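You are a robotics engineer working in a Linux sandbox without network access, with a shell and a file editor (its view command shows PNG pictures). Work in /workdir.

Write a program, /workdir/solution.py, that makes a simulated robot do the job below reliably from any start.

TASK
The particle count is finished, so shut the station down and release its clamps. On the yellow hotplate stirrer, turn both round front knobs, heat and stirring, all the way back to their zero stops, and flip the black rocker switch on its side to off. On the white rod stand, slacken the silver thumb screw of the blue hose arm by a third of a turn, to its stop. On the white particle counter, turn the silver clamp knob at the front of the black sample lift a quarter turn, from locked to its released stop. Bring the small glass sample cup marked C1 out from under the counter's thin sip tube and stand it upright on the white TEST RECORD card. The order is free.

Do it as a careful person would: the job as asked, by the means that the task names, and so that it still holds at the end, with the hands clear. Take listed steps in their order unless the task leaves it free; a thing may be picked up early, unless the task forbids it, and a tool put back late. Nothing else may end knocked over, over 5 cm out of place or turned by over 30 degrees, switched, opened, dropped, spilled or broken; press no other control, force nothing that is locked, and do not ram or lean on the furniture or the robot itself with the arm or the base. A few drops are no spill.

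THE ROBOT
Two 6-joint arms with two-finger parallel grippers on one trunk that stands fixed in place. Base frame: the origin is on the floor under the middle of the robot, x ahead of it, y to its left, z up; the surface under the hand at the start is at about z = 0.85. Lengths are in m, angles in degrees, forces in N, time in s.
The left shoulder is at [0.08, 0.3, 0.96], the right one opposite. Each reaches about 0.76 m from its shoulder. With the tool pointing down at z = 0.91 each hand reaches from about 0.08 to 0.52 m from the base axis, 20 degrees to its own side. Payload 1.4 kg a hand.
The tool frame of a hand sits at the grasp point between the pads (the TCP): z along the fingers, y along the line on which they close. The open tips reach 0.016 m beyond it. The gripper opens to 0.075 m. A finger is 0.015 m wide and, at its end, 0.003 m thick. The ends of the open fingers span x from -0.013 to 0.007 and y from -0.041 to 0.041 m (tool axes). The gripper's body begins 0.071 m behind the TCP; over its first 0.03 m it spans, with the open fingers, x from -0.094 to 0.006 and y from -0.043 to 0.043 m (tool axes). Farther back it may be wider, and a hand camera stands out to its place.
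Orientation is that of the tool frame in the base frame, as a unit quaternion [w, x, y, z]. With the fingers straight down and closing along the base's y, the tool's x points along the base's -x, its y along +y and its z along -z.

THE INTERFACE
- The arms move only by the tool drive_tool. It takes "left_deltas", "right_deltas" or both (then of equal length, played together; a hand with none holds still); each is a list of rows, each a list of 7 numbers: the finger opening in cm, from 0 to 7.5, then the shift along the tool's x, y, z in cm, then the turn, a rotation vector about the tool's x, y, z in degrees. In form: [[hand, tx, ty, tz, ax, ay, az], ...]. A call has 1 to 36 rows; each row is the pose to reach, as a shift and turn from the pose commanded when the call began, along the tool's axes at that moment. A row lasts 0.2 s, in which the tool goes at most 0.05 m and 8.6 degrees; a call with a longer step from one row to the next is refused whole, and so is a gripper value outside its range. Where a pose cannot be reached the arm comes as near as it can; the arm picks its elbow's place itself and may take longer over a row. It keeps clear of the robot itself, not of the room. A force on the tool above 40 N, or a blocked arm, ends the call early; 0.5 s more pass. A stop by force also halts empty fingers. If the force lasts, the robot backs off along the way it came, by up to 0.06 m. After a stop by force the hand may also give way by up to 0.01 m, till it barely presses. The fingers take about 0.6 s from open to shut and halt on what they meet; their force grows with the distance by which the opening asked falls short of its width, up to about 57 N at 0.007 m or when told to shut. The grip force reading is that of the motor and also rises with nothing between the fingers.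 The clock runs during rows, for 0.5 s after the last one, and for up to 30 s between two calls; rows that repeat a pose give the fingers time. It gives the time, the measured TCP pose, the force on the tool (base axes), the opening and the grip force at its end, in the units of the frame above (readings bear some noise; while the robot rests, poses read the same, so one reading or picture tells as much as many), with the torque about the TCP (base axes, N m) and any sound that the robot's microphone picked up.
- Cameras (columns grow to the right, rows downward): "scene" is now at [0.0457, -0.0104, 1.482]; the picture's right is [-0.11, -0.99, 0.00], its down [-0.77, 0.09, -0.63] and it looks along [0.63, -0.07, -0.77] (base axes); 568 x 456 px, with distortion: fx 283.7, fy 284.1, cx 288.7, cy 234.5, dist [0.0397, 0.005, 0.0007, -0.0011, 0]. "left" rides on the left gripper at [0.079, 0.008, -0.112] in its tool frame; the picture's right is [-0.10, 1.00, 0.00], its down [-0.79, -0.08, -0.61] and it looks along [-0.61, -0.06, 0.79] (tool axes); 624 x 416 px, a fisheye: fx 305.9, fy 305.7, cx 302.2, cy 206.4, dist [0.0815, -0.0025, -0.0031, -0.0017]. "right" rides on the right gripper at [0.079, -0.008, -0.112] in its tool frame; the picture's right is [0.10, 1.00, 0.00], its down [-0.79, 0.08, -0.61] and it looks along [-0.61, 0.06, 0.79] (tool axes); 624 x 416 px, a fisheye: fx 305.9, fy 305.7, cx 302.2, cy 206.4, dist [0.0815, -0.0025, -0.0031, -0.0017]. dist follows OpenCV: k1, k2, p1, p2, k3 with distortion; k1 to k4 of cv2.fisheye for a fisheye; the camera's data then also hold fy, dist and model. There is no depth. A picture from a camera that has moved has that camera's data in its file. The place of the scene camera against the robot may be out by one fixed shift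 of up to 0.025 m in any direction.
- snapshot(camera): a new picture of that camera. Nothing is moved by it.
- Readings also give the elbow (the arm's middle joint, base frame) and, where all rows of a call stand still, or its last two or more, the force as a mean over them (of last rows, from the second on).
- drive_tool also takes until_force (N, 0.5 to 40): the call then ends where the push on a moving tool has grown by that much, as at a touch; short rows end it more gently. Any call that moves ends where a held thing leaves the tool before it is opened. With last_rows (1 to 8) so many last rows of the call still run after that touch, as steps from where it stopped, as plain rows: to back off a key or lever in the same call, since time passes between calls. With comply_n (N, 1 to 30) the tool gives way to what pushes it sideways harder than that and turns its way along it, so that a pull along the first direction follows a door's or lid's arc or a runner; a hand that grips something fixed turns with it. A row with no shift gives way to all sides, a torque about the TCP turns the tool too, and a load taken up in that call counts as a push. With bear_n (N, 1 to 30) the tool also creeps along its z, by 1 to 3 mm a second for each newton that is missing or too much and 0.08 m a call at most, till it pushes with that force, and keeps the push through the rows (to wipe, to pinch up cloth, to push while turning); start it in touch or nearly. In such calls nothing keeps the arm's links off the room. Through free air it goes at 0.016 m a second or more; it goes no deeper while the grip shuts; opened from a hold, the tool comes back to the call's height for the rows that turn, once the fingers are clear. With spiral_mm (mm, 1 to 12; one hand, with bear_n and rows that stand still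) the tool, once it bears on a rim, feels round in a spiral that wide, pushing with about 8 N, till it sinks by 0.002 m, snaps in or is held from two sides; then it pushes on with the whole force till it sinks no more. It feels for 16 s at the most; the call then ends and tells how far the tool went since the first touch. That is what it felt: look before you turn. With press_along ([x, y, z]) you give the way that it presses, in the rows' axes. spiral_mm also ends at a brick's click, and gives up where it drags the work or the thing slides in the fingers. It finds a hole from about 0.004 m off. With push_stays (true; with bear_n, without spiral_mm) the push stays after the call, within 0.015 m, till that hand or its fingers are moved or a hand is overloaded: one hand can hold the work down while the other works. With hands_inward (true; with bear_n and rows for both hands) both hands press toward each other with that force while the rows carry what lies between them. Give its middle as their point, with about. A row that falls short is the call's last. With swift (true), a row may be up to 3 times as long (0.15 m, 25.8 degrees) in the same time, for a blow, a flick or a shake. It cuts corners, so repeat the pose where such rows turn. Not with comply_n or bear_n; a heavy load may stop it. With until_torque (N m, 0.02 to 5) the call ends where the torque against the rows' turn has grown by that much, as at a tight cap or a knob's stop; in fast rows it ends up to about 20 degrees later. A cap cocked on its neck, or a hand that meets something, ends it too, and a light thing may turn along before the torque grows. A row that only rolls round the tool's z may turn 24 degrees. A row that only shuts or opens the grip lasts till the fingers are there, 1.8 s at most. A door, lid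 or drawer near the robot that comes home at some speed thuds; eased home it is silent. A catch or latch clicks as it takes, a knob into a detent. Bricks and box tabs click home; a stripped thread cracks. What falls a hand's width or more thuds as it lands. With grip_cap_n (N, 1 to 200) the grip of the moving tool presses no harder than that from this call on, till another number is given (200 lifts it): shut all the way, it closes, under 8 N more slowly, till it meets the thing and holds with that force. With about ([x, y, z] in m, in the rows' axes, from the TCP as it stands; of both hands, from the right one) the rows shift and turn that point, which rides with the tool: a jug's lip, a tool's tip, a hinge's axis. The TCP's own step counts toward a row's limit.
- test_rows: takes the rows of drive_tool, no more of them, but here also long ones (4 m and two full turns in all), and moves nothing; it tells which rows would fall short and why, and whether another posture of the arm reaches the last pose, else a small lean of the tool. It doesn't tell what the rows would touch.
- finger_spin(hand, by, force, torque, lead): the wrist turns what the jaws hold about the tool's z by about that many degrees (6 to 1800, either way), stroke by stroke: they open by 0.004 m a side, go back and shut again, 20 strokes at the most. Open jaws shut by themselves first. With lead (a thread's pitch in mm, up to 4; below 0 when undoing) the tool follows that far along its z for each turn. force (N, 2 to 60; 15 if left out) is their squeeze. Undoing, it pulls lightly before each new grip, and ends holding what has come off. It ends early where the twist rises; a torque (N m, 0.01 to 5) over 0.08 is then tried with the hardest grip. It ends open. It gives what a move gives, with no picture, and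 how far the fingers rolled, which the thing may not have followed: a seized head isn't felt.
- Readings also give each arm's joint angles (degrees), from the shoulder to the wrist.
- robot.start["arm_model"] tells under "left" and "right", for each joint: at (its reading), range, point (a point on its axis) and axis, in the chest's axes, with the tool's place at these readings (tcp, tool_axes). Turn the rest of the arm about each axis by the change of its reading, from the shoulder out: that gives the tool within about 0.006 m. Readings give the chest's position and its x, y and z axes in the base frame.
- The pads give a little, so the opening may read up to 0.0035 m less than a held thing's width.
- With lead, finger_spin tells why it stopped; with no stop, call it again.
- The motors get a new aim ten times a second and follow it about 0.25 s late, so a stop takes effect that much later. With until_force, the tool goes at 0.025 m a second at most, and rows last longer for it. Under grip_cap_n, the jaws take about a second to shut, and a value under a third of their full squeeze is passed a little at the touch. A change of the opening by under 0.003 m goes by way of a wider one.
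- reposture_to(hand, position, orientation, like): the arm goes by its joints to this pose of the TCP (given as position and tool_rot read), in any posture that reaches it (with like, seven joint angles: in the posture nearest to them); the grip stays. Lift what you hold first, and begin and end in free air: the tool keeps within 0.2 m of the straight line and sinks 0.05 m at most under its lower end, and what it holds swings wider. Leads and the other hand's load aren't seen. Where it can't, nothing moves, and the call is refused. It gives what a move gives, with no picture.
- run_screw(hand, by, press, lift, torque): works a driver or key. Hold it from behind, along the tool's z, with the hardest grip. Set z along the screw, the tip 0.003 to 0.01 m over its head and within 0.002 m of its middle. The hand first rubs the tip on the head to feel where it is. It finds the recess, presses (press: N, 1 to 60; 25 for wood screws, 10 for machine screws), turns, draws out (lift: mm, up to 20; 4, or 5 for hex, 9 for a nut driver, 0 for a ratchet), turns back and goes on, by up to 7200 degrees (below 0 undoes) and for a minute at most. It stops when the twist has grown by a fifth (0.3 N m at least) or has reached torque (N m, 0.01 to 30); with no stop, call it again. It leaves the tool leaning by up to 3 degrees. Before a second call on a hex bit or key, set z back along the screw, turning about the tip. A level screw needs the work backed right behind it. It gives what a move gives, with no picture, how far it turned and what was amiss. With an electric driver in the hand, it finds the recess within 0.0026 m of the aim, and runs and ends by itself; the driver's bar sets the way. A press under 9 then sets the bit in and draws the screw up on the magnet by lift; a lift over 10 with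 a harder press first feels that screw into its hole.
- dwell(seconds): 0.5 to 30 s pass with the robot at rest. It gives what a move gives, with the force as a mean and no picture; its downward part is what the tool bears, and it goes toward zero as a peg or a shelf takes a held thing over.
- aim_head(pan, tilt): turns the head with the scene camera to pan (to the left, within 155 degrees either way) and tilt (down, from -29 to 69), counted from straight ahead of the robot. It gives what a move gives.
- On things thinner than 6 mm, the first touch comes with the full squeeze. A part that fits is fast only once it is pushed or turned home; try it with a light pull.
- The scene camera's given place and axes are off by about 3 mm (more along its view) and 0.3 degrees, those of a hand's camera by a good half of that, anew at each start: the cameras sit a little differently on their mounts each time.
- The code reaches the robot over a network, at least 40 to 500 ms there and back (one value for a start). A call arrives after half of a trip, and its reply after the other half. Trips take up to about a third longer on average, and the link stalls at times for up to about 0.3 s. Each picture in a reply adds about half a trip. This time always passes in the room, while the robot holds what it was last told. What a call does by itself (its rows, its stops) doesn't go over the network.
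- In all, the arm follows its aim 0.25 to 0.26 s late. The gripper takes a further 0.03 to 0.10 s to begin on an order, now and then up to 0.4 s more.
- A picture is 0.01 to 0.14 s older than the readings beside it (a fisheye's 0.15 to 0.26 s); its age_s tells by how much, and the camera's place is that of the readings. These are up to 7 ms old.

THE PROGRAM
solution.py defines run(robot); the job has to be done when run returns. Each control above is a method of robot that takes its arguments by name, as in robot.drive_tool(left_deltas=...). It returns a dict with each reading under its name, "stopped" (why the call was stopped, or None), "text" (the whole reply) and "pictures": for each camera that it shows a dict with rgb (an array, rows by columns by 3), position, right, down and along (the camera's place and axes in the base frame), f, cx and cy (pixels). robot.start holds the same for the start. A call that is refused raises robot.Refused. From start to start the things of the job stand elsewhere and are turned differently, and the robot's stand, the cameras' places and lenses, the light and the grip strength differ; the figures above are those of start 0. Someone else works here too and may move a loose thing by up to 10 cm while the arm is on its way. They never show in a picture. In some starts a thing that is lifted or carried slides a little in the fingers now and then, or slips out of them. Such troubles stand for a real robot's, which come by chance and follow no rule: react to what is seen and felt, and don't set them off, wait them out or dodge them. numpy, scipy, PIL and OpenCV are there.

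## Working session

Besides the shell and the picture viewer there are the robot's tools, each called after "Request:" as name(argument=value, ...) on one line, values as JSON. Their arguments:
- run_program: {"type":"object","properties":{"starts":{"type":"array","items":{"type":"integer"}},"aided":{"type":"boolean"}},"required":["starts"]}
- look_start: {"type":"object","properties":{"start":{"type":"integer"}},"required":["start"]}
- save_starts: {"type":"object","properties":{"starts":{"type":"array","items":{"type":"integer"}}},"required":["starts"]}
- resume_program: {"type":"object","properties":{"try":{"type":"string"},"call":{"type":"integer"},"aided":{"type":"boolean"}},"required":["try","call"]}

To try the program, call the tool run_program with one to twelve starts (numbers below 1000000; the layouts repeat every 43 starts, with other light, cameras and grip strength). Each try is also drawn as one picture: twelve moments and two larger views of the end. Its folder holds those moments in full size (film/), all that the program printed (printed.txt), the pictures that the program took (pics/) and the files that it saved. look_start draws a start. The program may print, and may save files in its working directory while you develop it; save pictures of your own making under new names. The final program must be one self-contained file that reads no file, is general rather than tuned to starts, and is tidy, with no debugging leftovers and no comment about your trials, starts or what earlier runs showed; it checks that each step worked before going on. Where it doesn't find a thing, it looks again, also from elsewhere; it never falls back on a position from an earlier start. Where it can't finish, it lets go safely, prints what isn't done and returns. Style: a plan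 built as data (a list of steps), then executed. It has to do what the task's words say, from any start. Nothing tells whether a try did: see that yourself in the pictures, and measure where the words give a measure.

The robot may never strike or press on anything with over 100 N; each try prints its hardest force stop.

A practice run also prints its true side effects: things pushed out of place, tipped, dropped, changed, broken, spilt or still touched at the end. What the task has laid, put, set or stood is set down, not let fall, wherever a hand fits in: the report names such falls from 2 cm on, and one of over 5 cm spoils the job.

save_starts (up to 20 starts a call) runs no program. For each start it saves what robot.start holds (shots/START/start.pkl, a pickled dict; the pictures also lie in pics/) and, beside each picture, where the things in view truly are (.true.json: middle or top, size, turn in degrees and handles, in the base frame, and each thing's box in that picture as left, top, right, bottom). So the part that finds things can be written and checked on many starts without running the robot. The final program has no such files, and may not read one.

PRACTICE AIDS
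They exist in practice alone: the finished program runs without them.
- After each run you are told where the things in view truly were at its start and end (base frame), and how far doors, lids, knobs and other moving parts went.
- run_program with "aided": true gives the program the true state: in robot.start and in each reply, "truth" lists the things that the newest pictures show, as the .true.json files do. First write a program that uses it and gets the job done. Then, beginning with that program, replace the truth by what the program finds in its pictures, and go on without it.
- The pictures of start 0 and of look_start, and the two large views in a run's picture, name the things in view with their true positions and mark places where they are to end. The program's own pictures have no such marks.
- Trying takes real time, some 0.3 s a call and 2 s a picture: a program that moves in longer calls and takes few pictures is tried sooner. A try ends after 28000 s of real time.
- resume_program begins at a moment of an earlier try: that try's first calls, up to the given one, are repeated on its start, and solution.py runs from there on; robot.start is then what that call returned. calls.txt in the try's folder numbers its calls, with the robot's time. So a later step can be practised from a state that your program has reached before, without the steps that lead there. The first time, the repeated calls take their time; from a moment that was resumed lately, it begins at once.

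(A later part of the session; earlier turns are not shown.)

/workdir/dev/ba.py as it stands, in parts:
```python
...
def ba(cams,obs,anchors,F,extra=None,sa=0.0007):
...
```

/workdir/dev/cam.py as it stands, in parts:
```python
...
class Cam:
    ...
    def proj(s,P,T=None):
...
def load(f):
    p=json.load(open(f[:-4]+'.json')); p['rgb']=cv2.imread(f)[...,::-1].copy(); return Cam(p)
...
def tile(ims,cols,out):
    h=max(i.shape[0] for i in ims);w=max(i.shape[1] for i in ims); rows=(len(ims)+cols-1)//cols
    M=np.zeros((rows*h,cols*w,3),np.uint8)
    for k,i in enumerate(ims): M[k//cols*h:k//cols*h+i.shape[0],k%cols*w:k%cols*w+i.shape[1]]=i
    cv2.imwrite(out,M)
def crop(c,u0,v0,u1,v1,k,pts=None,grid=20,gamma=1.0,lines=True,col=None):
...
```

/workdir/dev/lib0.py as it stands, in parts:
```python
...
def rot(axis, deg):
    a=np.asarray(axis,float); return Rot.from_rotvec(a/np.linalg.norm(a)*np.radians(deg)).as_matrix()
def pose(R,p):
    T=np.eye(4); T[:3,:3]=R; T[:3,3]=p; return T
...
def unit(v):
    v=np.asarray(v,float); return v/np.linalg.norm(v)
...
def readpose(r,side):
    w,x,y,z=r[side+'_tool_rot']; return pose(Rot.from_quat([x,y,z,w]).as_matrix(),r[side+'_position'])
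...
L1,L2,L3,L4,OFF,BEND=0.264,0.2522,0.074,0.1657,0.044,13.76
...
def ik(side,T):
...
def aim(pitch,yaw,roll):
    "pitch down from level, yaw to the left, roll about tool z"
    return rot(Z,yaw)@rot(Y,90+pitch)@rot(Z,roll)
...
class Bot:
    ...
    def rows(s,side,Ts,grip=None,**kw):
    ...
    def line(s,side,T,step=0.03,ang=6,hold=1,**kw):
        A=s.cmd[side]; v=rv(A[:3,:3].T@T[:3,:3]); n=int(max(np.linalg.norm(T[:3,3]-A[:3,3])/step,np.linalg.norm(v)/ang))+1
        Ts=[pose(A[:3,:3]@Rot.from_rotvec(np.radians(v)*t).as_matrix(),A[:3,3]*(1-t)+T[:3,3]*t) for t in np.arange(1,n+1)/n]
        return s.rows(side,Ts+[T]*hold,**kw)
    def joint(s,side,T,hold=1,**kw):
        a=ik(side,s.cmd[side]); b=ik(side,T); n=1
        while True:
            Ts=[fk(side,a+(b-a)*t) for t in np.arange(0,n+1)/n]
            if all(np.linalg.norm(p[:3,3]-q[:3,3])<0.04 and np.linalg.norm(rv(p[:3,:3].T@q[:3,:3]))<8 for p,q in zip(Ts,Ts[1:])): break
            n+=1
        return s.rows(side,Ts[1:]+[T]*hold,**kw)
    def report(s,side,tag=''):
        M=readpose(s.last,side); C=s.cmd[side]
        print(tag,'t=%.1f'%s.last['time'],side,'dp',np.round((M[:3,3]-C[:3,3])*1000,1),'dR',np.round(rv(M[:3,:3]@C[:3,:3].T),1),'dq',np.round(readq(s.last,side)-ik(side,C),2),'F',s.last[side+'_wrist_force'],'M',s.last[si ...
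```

View /workdir/view/a.png

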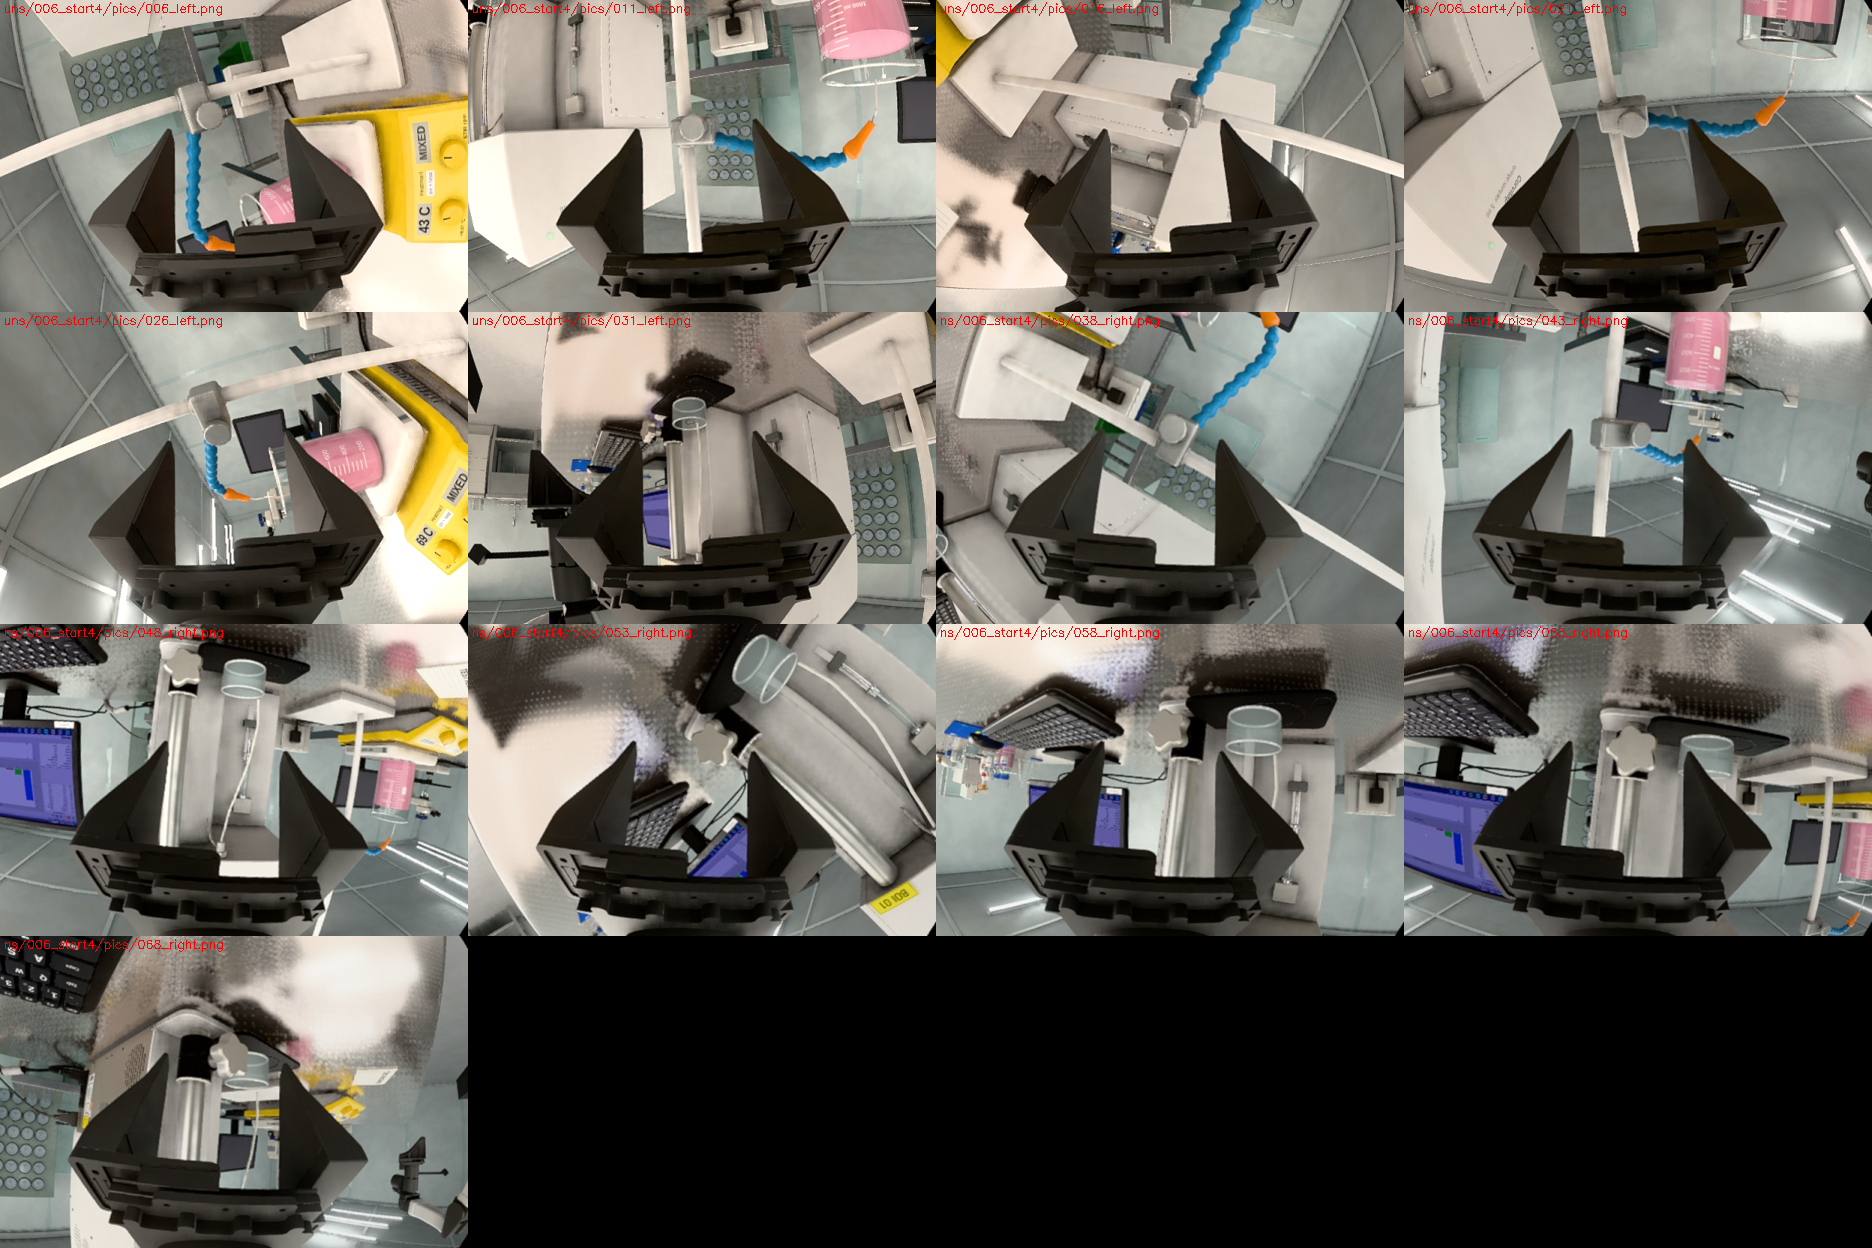

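View /workdir/view/b.png

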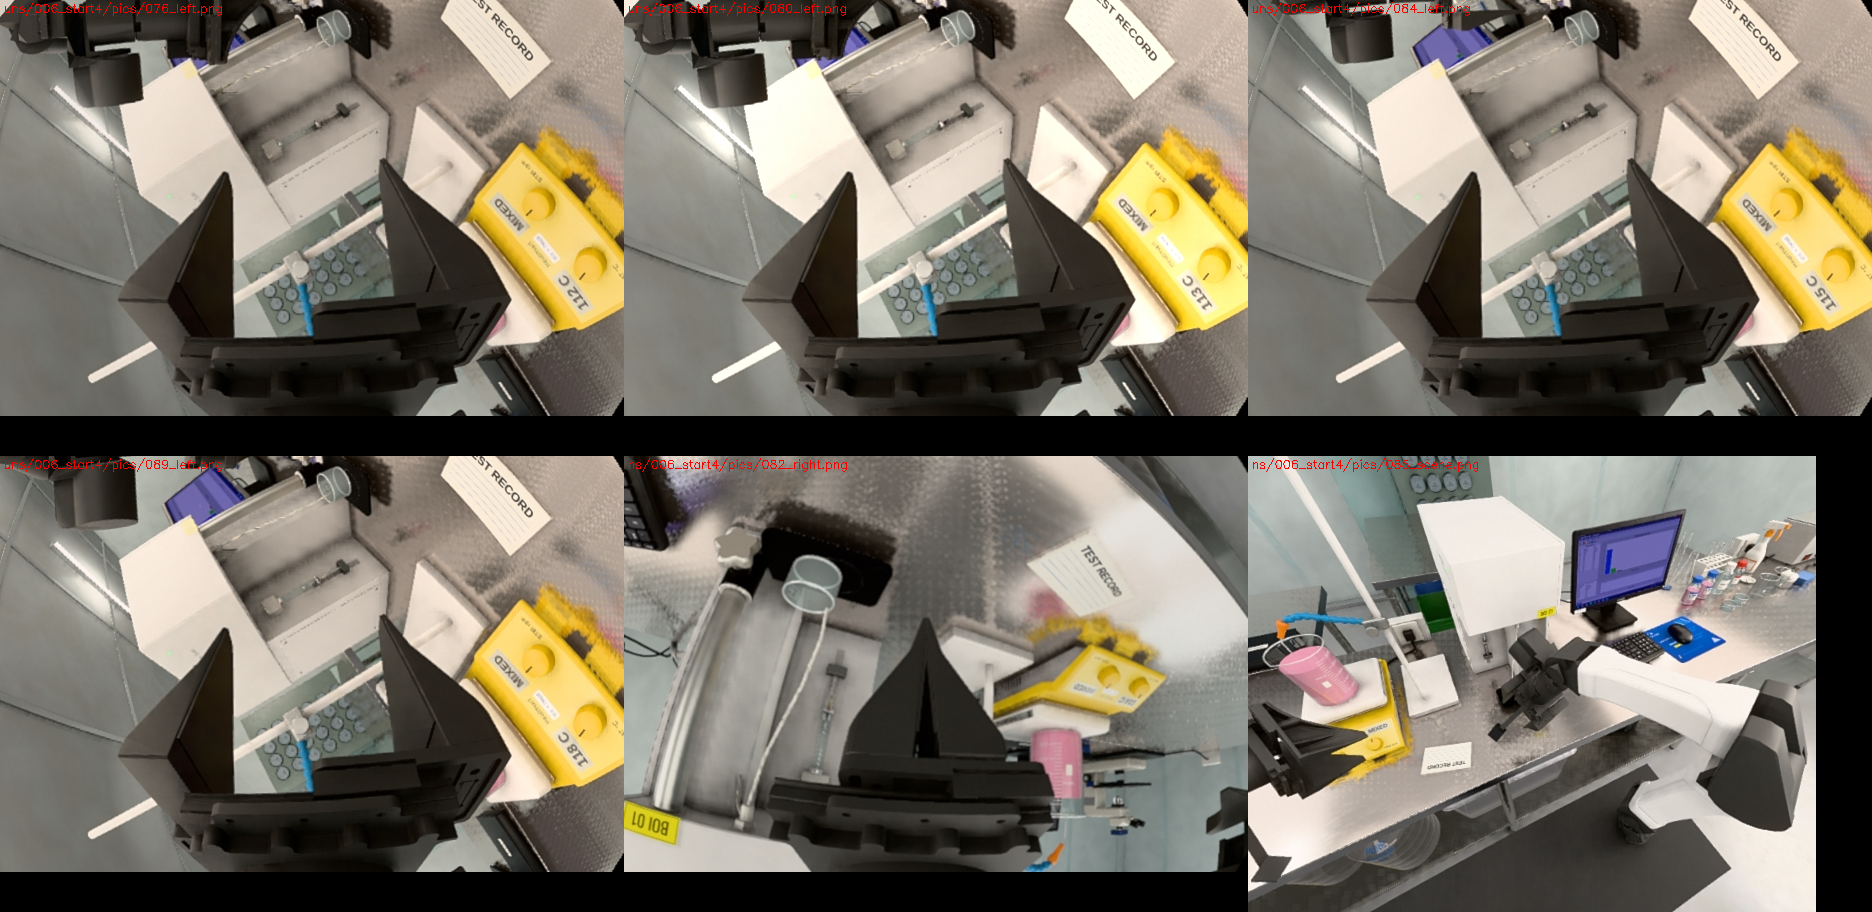

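```bash
cd /workdir; cat > dev/t4.py <<'E'
from cam import *
d='runs/006_start4/pics/'
L=[('006_left',220,100),('011_left',250,125),('016_left',280,90),('021_left',245,105),('026_left',230,80),('038_right',275,115),('043_right',245,110)]
ims=[crop(load(d+n+'.png'),u,v,u+100,v+100,4,lines=False) for n,u,v in L]
ims.append(crop(load('runs/005_start4/pics/046_left.png'),220,105,320,205,4,lines=False))
tile(ims,4,'view/a.png')
for n,_,_ in L+[('../../005_start4/pics/046_left',0,0)]:
    c=load(d+n+'.png'); f=c.rgb.astype(float); m=((f[...,0]>150)&(f[...,0]-f[...,1]>60)&(f[...,1]-f[...,2]>30)).astype(np.uint8)
    k,l,st,ce=cv2.connectedComponentsWithStats(m); i=1+np.argmax(st[1:,4]) if k>1 else 0
    print(n,ce[i],st[i],c.proj([[0.632,0.072,0.87],[0.605,0.092,1.152]]).round().ravel())
E
python3 dev/t4.py
```

```text
006_left [291.5217 326.1423] [273 315  40  20 506] [501.  76. 292. 153.]
011_left [520.0647 188.6254] [500 162  43  51 897] [ 270. -124.  301.  155.]
016_left [311.5 207.5] [     0      0    624    416 259584] [ 66. 104. 304. 151.]
021_left [486.3697 148.1611] [468 128  40  39 633] [ 213. -267.  298.  148.]
026_left [313.7207 244.5556] [299 235  34  17 333] [625.  48. 302. 149.]
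038_right [444.4557   8.8633] [432   0  26  20 395] [ 81.  74. 302. 149.]
043_right [389.6212 170.0758] [386 165   9  12  66] [ 300. -176.  309.  145.]
../../005_start4/pics/046_left [334.1621 294.1849] [317 286  39  17 438] [518.  -5. 293. 154.]
```

View /workdir/view/a.png

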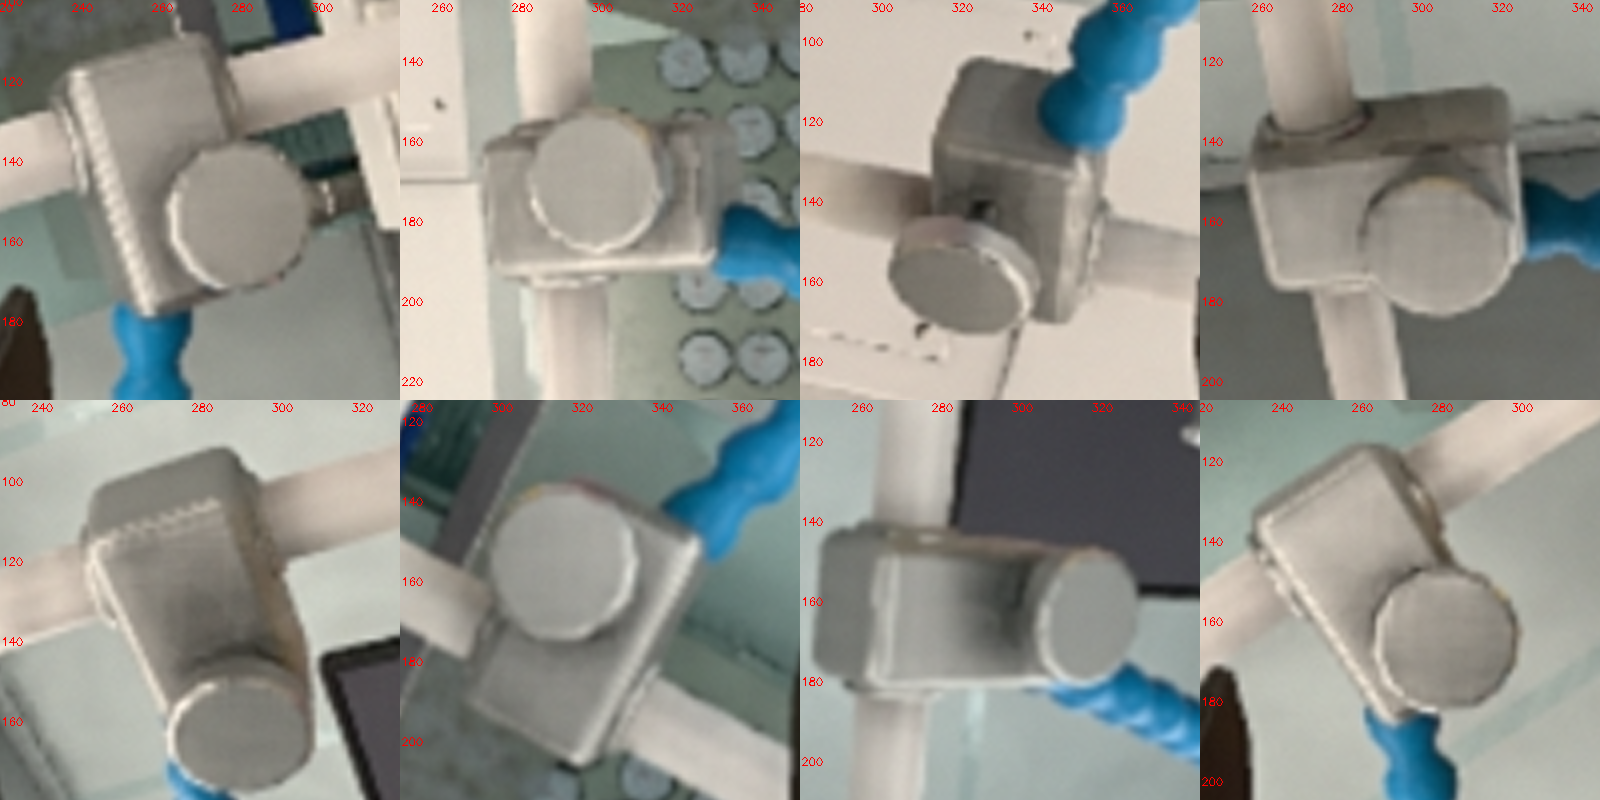

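```bash
cd /workdir; cat > dev/t6.py <<'E'
from ba import *
d='runs/006_start4/pics/'
L=[('006_left',220,100),('011_left',250,125),('016_left',280,90),('021_left',245,105),('026_left',230,80),('038_right',275,115),('043_right',245,110),('../../005_start4/pics/046_left',220,105)]
cams={i+1:load(d+l[0]+'.png') for i,l in enumerate(L)}
def cv(k,x,y): i=k-1; return (L[i][1]+(x-i%4*400-1.5)/4,L[i][2]+(y-i//4*400-1.5)/4)
o=dict(sc={1:(241,216),2:(594,178),3:(955,287),4:(1442,248),5:(238,738),6:(562,562),7:(1090,617),8:(1447,638)},
tr={1:(85,72),2:(490,270),3:(1062,320),4:(1278,288),5:(90,540),6:(585,765),7:(878,680),8:(1268,528)},
br={1:(205,38),2:(484,150),4:(1252,165),5:(225,500),6:(468,703),7:(883,553),8:(1372,452)},
tl={1:(152,312),2:(714,264),3:(1085,165),6:(700,537),8:(1405,718)},bl={2:(700,125),3:(935,150),4:(1515,138)},
rbl={3:(962,60),4:(1500,88)},rbr={5:(230,448),7:(822,533)},rtr={5:(93,487),7:(818,665)})
obs={n:{k:np.array(cv(k,*p)) for k,p in v.items()} for n,v in o.items()}
obs['noz']={2:(520.06,188.6),4:(486.4,148.2),5:(313.7,244.6)}
obs['foot']={1:(482.7,78.7),3:(82.7,104),6:(90.7,66.7),5:(609,44)}
F=pose(np.eye(3),[0.62,0.092,0.85])
Ts,P=ba(cams,obs,{},F,lambda P:[P['sc'][1],P['sc'][2]-0.302,P['foot'][0]-0.012,P['foot'][1]+0.02,(P['tr'][0]+P['rtr'][0])/2-0.012,P['tr'][2]-P['tl'][2],P['tr'][0]-P['tl'][0],P['tr'][0]-P['br'][0]])
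pickle.dump({L[k-1][0]:T for k,T in Ts.items()},open('dev/st_T.pkl','wb'))
E
python3 dev/t6.py
cat > dev/t4.py <<'E'
from cam import *
d='runs/005_start4/pics/';e='runs/006_start4/pics/'
tile([crop(load(d+'056_right.png'),140,50,440,250,3,gamma=.6),crop(load(d+'061_right.png'),150,30,450,230,3,gamma=.6),crop(load(e+'058_right.png'),250,70,550,270,3,gamma=.6),crop(load(e+'068_right.png'),180,70,480,270,3,gamma=.6)],2,'view/a.png')
E
python3 dev/t4.py
```

```text
sc       [-19.1   0.1 302.1] [0.6, 0.5, 1.1, 0.3, 0.4, 0.2, 0.3, 0.5]
tr       [  1.3 -30.7 316.6] [0.5, 0.3, 0.1, 0.5, 0.7, 0.7, 0.4, 0.2]
br       [  1.4 -31.  293.5] [0.4, 0.4, 0.4, 0.5, 0.1, 0.5, 0.1]
tl       [  1.3  13.1 316.8] [0.3, 0.3, 1.1, 0.3, 0.5]
bl       [ -1.6  12.8 292.9] [0.1, 0.6, 0.6]
rbl      [ 20.8  11.8 291.6] [0.4, 0.4]
rbr      [ 31.3 -25.4 293.2] [0.2, 0.3]
rtr      [ 22.6 -30.1 317.4] [0.2, 0.2]
noz      [ 21.5 144.9 320. ] [0.0, 0.0, 0.0]
foot     [ 12.  -20.   26.2] [0.2, 0.1, 0.2, 0.1]
1 dR(base) [-0.3  2.2  1.4] dcam [-3.7 -2.7  0.4]
2 dR(base) [-0.4  3.5  0.3] dcam [ 2.3 -1.1  1.2]
3 dR(base) [0.7 1.7 0.2] dcam [ 1.1  1.  -6.4]
4 dR(base) [0.9 3.5 0.1] dcam [-0.1 -2.6  1.6]
5 dR(base) [ 0.9  2.2 -0.6] dcam [ 3.1 -0.  -5.3]
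6 dR(base) [-2.3  0.7 -0.9] dcam [ 7.   3.9 -9.9]
7 dR(base) [-0.9  1.  -1.1] dcam [ 0.4  0.2 -7.3]
8 dR(base) [ 2.7  1.  -0.5] dcam [-8.3 -1.7 -8.5]
```

View /workdir/view/a.png

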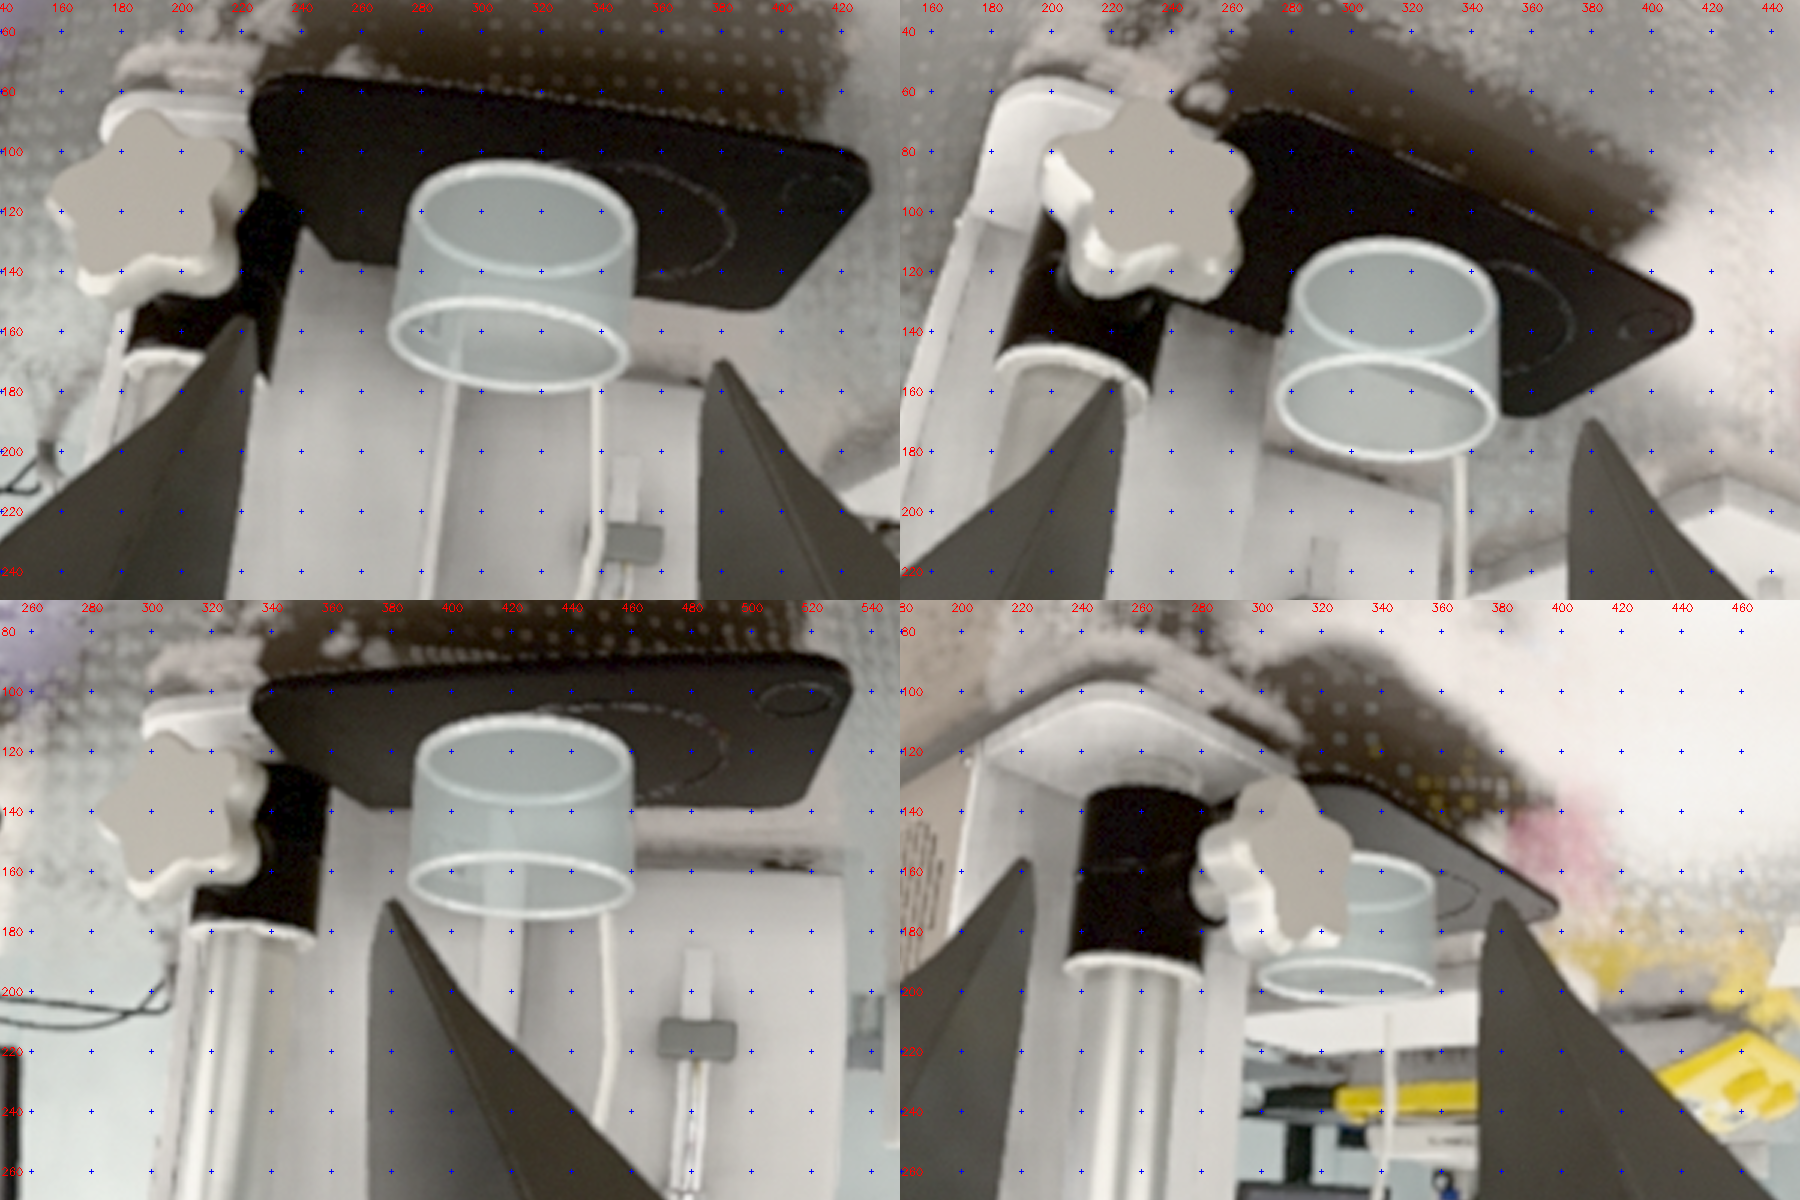

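```bash
cd /workdir; cat > dev/t7.py <<'E'
from ba import *
d='runs/005_start4/pics/';e='runs/006_start4/pics/'
L=[(d+'056_right',140,50),(d+'061_right',150,30),(e+'058_right',250,70),(e+'068_right',180,70)]
cams={i+1:load(l[0]+'.png') for i,l in enumerate(L)}
def cv(k,x,y): i=k-1; return (L[i][1]+(x-i%2*900-1)/3,L[i][2]+(y-i//2*600-1)/3)
o=dict(L0={1:(148,111),2:(1140,96),3:(160,733),4:(1280,778)},L1={1:(231,155),2:(1247,165),3:(243,768),4:(1350,848)},L2={1:(205,252),2:(1228,258),3:(232,862),4:(1340,935)},L3={1:(88,268),2:(1095,228),3:(138,885),4:(1280,930)},L4={1:(52,200),2:(1050,150),3:(100,825),4:(1215,828)},
rim={1:(509,345),2:(1386,408),3:(521,886),4:(1346,980)},bot={1:(520,219),2:(1394,297),3:(523,759)},circ={1:(818,190),2:(1651,326),3:(796,700)},tip={4:(1388,1012),1:(597,388),3:(606,915)},syr={1:(633,543),3:(697,1040)},bend={1:(597,550),3:(612,1055)})
obs={n:{k:np.array(cv(k,*p)) for k,p in v.items()} for n,v in o.items()}
F=pose(np.eye(3),[0.62,0.092,0.85])
def ex(P):
    c=np.mean([P['L%d'%i] for i in range(5)],0)
    return [c[1]+0.386,c[2]-0.052,P['circ'][2]-0.024]+[P['L%d'%i][0]-c[0] for i in range(5)]+list(P['rim']-[-0.09,-0.309,0.059])+list(P['bot']-[-0.09,-0.309,0.026])
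Ts,P=ba(cams,obs,{},F,ex)
pickle.dump({L[k-1][0]:T for k,T in Ts.items()},open('dev/ct_T.pkl','wb'))
def plan(c,T,o,a,b,n=(500,400),px=0.0005):
    i,j=np.meshgrid(np.arange(n[0]),np.arange(n[1])); Q=np.array(o)+i[...,None]*px*np.array(a)+j[...,None]*px*np.array(b)
    uv=c.proj(Q+F[:3,3],T).astype(np.float32); src=(255*(c.rgb[...,::-1]/255.)**.6).astype(np.uint8)
    im=cv2.remap(src,uv[...,0],uv[...,1],cv2.INTER_CUBIC); im[::40,::4]=(0,0,255); im[::4,::40]=(0,0,255); return im
tile([plan(cams[k],Ts[k],[0.0,-0.2,0.024],[0,-1,0],[-1,0,0]) for k in(1,2,3)]+[plan(cams[k],Ts[k],[P['L0'][0],-0.386+.025,0.052+.025],[0,-1,0],[0,0,-1],(400,400),0.000125) for k in(1,2,3)],3,'view/a.png')
E
python3 dev/t7.py
```

```text
L0       [-135.5 -391.6   31.8] [2.5, 2.2, 2.1, 0.7]
L1       [-136.5 -368.6   42. ] [1.2, 0.5, 0.4, 1.4]
L2       [-136.1 -369.6   64.5] [1.8, 1.1, 0.4, 0.3]
L3       [-136.4 -393.7   68.6] [0.4, 2.1, 1.2, 2.8]
L4       [-135.4 -406.4   53. ] [1.1, 0.8, 0.5, 7.9]
rim      [ -89.9 -309.    59.2] [0.1, 0.2, 0.5, 0.4]
bot      [ -90.1 -309.    25.7] [0.5, 0.4, 0.9]
circ     [-119.8 -243.3   24.1] [0.4, 0.6, 0.5]
tip      [ -90.5 -287.4   67.3] [0.7, 0.7, 0.2]
syr      [  30.7 -253.5   85. ] [0.6, 0.6]
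bend     [ -85.  -284.4  103.6] [2.5, 3.3]
1 dR(base) [-2.   0.8 -1.6] dcam [-0.3  5.1  1.2]
2 dR(base) [-1.9  2.  -1.8] dcam [1.9 5.5 2. ]
3 dR(base) [-1.8 -0.5 -0.6] dcam [-1.6  0.2 -3.1]
4 dR(base) [-0.6  3.5 -2.1] dcam [-2.1 11.5 -1.5]
```

View /workdir/view/a.png

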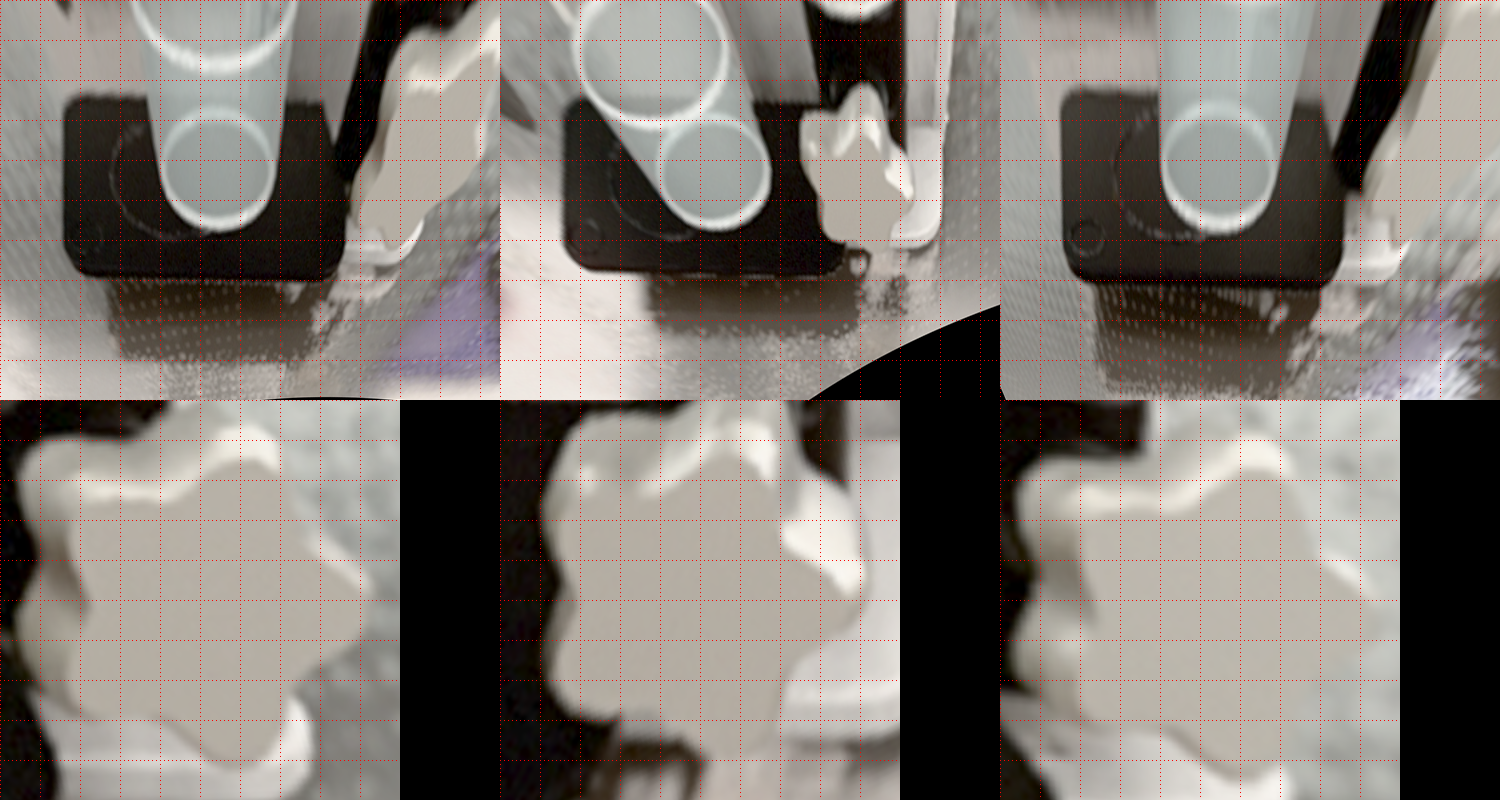

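```bash
cd /workdir; cat > dev/e3.py <<'E'
O=np.array([0.62,0.092,0])
def tru(b,n):
    return [t for t in b.last['truth'] if t['name']==n]
def now(robot,side,n):
    r=robot.snapshot(camera=side); return [(t.get('now'),t['centre']) for t in r['truth'] if t['name']==n]
def settle(b,side,T,n=2):
    b.line(side,T,step=0.015,hold=2)
    for i in range(n):
        M=readpose(b.last,side); C=b.cmd[side].copy(); C[:3,3]+=(T[:3,3]-M[:3,3])*0.8
        b.rows(side,[C,C]); print('   settle',np.round((readpose(b.last,side)[:3,3]-T[:3,3])*1000,1))
def about(p,a,deg): R=rot(a,deg); return pose(R,p-R@p)
def back(T,d): M=T.copy(); M[:3,3]-=d*T[:3,2]; return M
def turn(b,robot,side,name,T,p,a,total,op):
    b.joint(side,back(T,0.08),grip=op); b.line(side,back(T,0.03),hold=2); robot.snapshot(camera=side); settle(b,side,T); robot.snapshot(camera=side)
    C=b.cmd[side]; b.rows(side,[C]*4,grip=0,grip_cap_n=20); b.report(side,name+' grip')
    for k in range(0,total,20):
        b.rows(side,[about(p,a,-(k+j))@C for j in(5,10,15,20)]); b.report(side,'%d'%(k+20)); print('      ',now(robot,side,name),[l for l in b.last['text'].split('\n') if 'sound' in l or 'hear' in l])
    C=b.cmd[side]; b.rows(side,[C]*3,grip=op); b.line(side,back(C,0.08),hold=2); print(now(robot,side,name))
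def run(robot):
    b=Bot(robot)
    home={}
    for side in('left','right'):
        T=b.cmd[side].copy(); T[2,3]+=0.1; r=b.line(side,T); home[side]=T
    ax=unit([0.46,0.022,-0.89])
    p=O+[-0.119,0.2,0.893]; turn(b,robot,'left','heat knob',pose(aim(62.7,2.7,70),p-ax*0.02),p,ax,140,5.5)
    p=O+[0,0,1.152]; b.joint('left',pose(aim(20,0,0),[0.42,0.2,1.13])); turn(b,robot,'left','arm thumb screw',pose(aim(0,0,70),p-X*0.021),p,X,140,4.5)
    b.joint('left',pose(aim(20,0,0),[0.42,0.25,1.13]))
    p=O+[-0.129,-0.386,0.902]; turn(b,robot,'right','lift clamp knob',about(p,X,70)@pose(aim(20,0,0),p-X*0.008),p,X,0,5.8) if 0 else None
    # the switch
    H=pose(rot(Z,2.7),[0.503,0.249,0.85]); f=lambda *p:H[:3,:3]@p+H[:3,3]
    R=aim(40,-25,0)
    b.joint('left',pose(R,f(0.06,0.17,0.13)),grip=0)
    for x in(0.133,0.121):
        tip=lambda *p:pose(R,f(*p)-R[:,2]*0.014)
        b.line('left',tip(x-0.03,0.14,0.07),hold=2); robot.snapshot(camera='left'); settle(b,'left',tip(x,0.12,0.052)); robot.snapshot(camera='left')
        C=b.cmd['left'].copy()
        for k in range(6):
            C[:3,3]-=H[:3,1]*0.004; b.rows('left',[C.copy()]*2); b.report('left','sw%d'%k);  print('      ',now(robot,'left','stirrer power switch'),[l for l in b.last['text'].split('\n') if 'sound' in l or 'hear' in l or 'click' in l])
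    b.line('left',pose(R,f(0.06,0.17,0.13)),hold=2); robot.snapshot(camera='left')
    b.joint('left',pose(aim(60,0,0),f(-0.06,0.04,0.12)),hold=2,grip=7.5); robot.snapshot(camera='left')
    b.joint('left',pose(aim(50,-75,0),[0.3,0.14,1.12]))
    b.joint('right',pose(aim(70,20,0),[0.36,-0.2,1.05]))
    for R,g in [(aim(80,20,0),7.5),(aim(80,20,90),7.5),(aim(80,20,-90),0)]:
        b.joint('right',pose(R,[0.34,-0.08,0.97]),grip=g,hold=4)
        robot.snapshot(camera='left')
    pickle.dump(b.log,open('log.pkl','wb'))
E
cat dev/lib0.py dev/e3.py > solution.py; python3 -c "
exec(open('solution.py').read())
np.set_printoptions(precision=1,suppress=True)
ax=unit([0.46,0.022,-0.89]);p=O+[-0.119,0.2,0.893]
for r in (70,0,-70): print(ik('left',pose(aim(62.7,2.7,r),p-ax*0.02)),ik('left',pose(aim(0,0,r),O+[-0.021,0,1.152])))
print(ik('left',pose(aim(40,-25,0),[0.62,0.37,0.91])),ik('left',pose(aim(50,-75,0),[0.3,0.14,1.12])))
for r in (0,90,-90): print(ik('right',pose(aim(80,20,r),[0.34,-0.08,0.97])))"
```

```text
[ -8.1  18.2 104.1  30.9  -4.9  60.4] [-33.7  23.5  88.3 -21.8 -33.7  70. ]
[-1.5 21.5 96.4 34.8 -1.9 -3.7] [-29.1  18.   89.2 -17.2 -29.1   0. ]
[  4.7  16.8 106.   30.    0.9 -68.3] [-24.1  14.8 100.  -24.8 -24.1 -70. ]
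[13.4 39.5 77.8 19.6 28.4 27. ] [-22.1  -8.   83.4  77.8  30.9  45.4]
[37.5 18.9 83.9 67.6  3.  17.2]
[ 32.2   7.1 100.3  62.8   2.1 102. ]
[ 46.6  13.7  92.3  65.    4.5 -63.8]
```

```bash
cd /workdir; sed -i 's/aim(50,-75,0),\[0.3,0.14,1.12\]/aim(35,-75,0),[0.3,0.09,1.13]/' dev/e3.py; cat dev/lib0.py dev/e3.py > solution.py
```

```text
(no output)
```

Request:
run_program(starts=[4], aided=true)

```text
start 4: the program ran to its end; ended at 134 s after 103 calls; force stops 0; side effects: none; picture: runs/007_start4/film.png
truly, at the start (base frame, m): heat knob middle [0.498, 0.291, 0.901], turned to 120.0 degrees (shut 0.0, open 270.0); stirring knob middle [0.501, 0.207, 0.901], turned to 135.0 degrees (shut 0.0, open 270.0); stirrer power switch middle [0.625, 0.361, 0.902], turned to 13.0 degrees (shut -13.0, open 13.0); arm thumb screw middle [0.605, 0.092, 1.152], turned to 0.0 degrees (shut 0.0, open 120.0); lift clamp knob middle [0.493, -0.294, 0.902], turned to 0.0 degrees (shut 0.0, open 90.0); sample cup middle [0.53, -0.217, 0.892], turned 38.0 degrees; test record card middle [0.41, 0.053, 0.851], turned 73.0 degrees; function key middle [0.466, -0.463, 0.873], slid to -0.0 (shut 0.0, open 0.003); shift key middle [0.483, -0.449, 0.874], slid to -0.0 (shut 0.0, open 0.003); sample lift middle [0.534, -0.252, 0.884], slid to -0.0 (shut 0.0, open 0.035); system key middle [0.468, -0.482, 0.873], slid to -0.0 (shut 0.0, open 0.003); letter z key middle [0.487, -0.479, 0.874], slid to -0.0 (shut 0.0, open 0.003); letter a key middle [0.504, -0.467, 0.876], slid to -0.0 (shut 0.0, open 0.003); alt key middle [0.471, -0.5, 0.873], slid to -0.0 (shut 0.0, open 0.003); letter q key middle [0.523, -0.46, 0.878], slid to -0.0 (shut 0.0,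 open 0.003); letter x key middle [0.489, -0.498, 0.874], slid to -0.0 (shut 0.0, open 0.003)
truly, at the end (base frame, m): heat knob middle [0.498, 0.291, 0.901], turned to 0.0 degrees (shut 0.0, open 270.0); stirring knob middle [0.501, 0.207, 0.901], turned to 135.0 degrees (shut 0.0, open 270.0); arm thumb screw middle [0.609, 0.09, 1.083], turned to 118.3 degrees (shut 0.0, open 120.0); lift clamp knob middle [0.493, -0.294, 0.902], turned to 0.0 degrees (shut 0.0, open 90.0); sample cup middle [0.53, -0.217, 0.892], turned 38.0 degrees; test record card middle [0.41, 0.053, 0.851], turned 73.0 degrees; sample lift middle [0.534, -0.252, 0.884], slid to -0.0 (shut 0.0, open 0.035); boss sleeve middle [0.636, 0.07, 1.086], slid to -0.0684 (shut -0.25, open 0.3); blue hose arm middle [0.64, 0.123, 1.097], turned to -0.0 degrees (shut 0.0, open 110.0); tube stand middle [0.709, 0.05, 1.21], turned -90.0 degrees; caps lock key middle [0.501, -0.441, 0.876], slid to -0.0 (shut 0.0, open 0.003); shift key middle [0.483, -0.449, 0.874], slid to -0.0 (shut 0.0, open 0.003); tab key middle [0.52, -0.437, 0.878], slid to -0.0 (shut 0.0, open 0.003); grave key middle [0.538, -0.43, 0.88], slid to -0.0 (shut 0.0, open 0.003); escape key middle [0.555, -0.427, 0.882], slid to -0.0 (shut 0.0, open 0.003); one key middle [0.54, -0.448, 0.88], slid to -0.0 (shut 0.0, open 0.003)
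truly, parts that move: heat knob turns from 0 (shut) to 270 (open) degrees: 120 at the start, -0 to 120.5 on the way, 0 at the end; stirring knob turns from 0 (shut) to 270 (open) degrees: 135 at the start, 135 to 135 on the way, 135 at the end; stirrer power switch turns from -13 (shut) to 13 (open) degrees: 13 at the start, -13 to 13 on the way, -6.2 at the end; arm thumb screw turns from 0 (shut) to 120 (open) degrees: 0 at the start, 0 to 120 on the way, 118.3 at the end; lift clamp knob turns from 0 (shut) to 90 (open) degrees: 0 at the start, 0 to 0 on the way, 0 at the end; function key slides from 0 (shut) to 3 (open) mm: -0 at the start, -0 to -0 on the way, -0 at the end; shift key slides from 0 (shut) to 3 (open) mm: -0 at the start, -0 to -0 on the way, -0 at the end; sample lift slides from 0 (shut) to 35 (open) mm: -0 at the start, -0 to -0 on the way, -0 at the end
.22, 0.0, 0.01] op 0.0245 16.7
       [(120.0, [0.608, 0.087, 1.123])] []
[(118.3, [0.609, 0.09, 1.084])]
   settle [-1.7  0.4 -0.2]
   settle [0.4 0.1 0.8]
sw0 t=84.8 left dp [-2.3  0.   3. ] dR [ 0.2 -0.1 -0.3] dq [ 0.16 -0.9   0.79  0.08  0.19  0.34] F [-3.9, -0.3, 0.4] M [-0.02, 0.01, -0.04] op 0.0 0.1
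       [(13.0, [0.625, 0.361, 0.902])] []
sw1 t=86.5 left dp [-1.6  1.5  3.4] dR [ 0.2 -0.2 -0.1] dq [ 0.22 -0.69  0.39  0.26  0.    0.42] F [-0.3, 0.8, 1.0] M [-0.08, 0.04, -0.08] op 0.0 0.0
       [(12.3, [0.625, 0.361, 0.902])] []
sw2 t=88.1 left dp [-0.3  4.8  3.5] dR [ 0.5 -0.4  0.3] dq [ 0.38 -0.48  0.1   0.12 -0.18  0.5 ] F [2.1, 2.0, 1.3] M [-0.04, 0.11, -0.04] op 0.0 0.1
       [(8.5, [0.625, 0.361, 0.902])] []
sw3 t=89.8 left dp [1.  6.6 2.8] dR [ 0.7 -0.5  0.4] dq [ 0.55 -0.29 -0.07 -0.13 -0.27  0.48] F [3.6, 2.6, 1.5] M [-0.03, 0.09, -0.07] op 0.0 0.0
       [(-1.4, [0.625, 0.361, 0.902])] []
sw4 t=91.4 left dp [1.8 8.6 2.4] dR [ 0.8 -0.7  0.6] dq [ 0.71 -0.1  -0.22 -0.29 -0.45  0.56] F [4.9, 3.6, 1.8] M [-0.06, 0.08, -0.08] op 0.0 0.0
       [(-13.0, [0.626, 0.361, 0.902])] []
sw5 t=93.1 left dp [ 2.6 12.   1.5] dR [ 1.1 -0.9  1. ] dq [ 0.98 -0.02 -0.16 -0.66 -0.72  0.64] F [5.3, 4.0, 0.7] M [-0.05, 0.06, -0.06] op 0.0 0.0
       [(-13.0, [0.626, 0.361, 0.902])] []
   settle [1.1 0.3 2.3]
   settle [1.7 0.5 2.7]
sw0 t=101.6 left dp [-0.4  1.3  5.7] dR [ 0.3 -0.7 -0.2] dq [ 0.21 -0.76  0.11  0.18  0.15  0.35] F [0.9, 0.0, 2.5] M [-0.05, 0.04, -0.04] op 0.0 0.0
       [(-12.5, [0.626, 0.361, 0.902])] []
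sw1 t=103.2 left dp [-0.5  1.2  4.4] dR [ 0.2 -0.4 -0.2] dq [ 0.19 -0.56  0.03  0.25  0.17  0.44] F [2.4, 1.6, 2.2] M [-0.07, 0.05, -0.04] op 0.0 0.1
       [(-12.5, [0.626, 0.361, 0.902])] []
sw2 t=104.8 left dp [0.5 4.4 3.6] dR [ 0.5 -0.5  0.3] dq [ 0.46 -0.36 -0.15  0.21 -0.1   0.44] F [2.0, 2.0, 0.9] M [-0.09, 0.04, -0.05] op 0.0 0.0
       [(-12.5, [0.626, 0.361, 0.902])] []
sw3 t=106.5 left dp [1.4 7.9 2.5] dR [ 0.7 -0.6  0.5] dq [ 0.64 -0.17 -0.2  -0.14 -0.38  0.53] F [3.7, 3.3, 0.5] M [-0.08, 0.06, -0.03] op 0.0 0.1
       [(-12.6, [0.626, 0.361, 0.902])] []
sw4 t=108.2 left dp [ 1.7 11.5  1.7] dR [ 1.2 -0.7  1.2] dq [ 0.91 -0.08 -0.14 -0.5  -0.75  0.52] F [5.0, 3.5, 1.5] M [-0.07, 0.07, -0.08] op 0.0 0.1
       [(-12.6, [0.626, 0.361, 0.902])] []
sw5 t=109.9 left dp [ 1.9 15.   1.5] dR [ 1.4 -0.9  1.4] dq [ 1.09 -0.11 -0.07 -0.77 -1.12  0.71] F [4.1, 3.5, 0.2] M [-0.04, 0.0, -0.01] op 0.0 0.1
       [(-12.6, [0.626, 0.361, 0.902])] []
```

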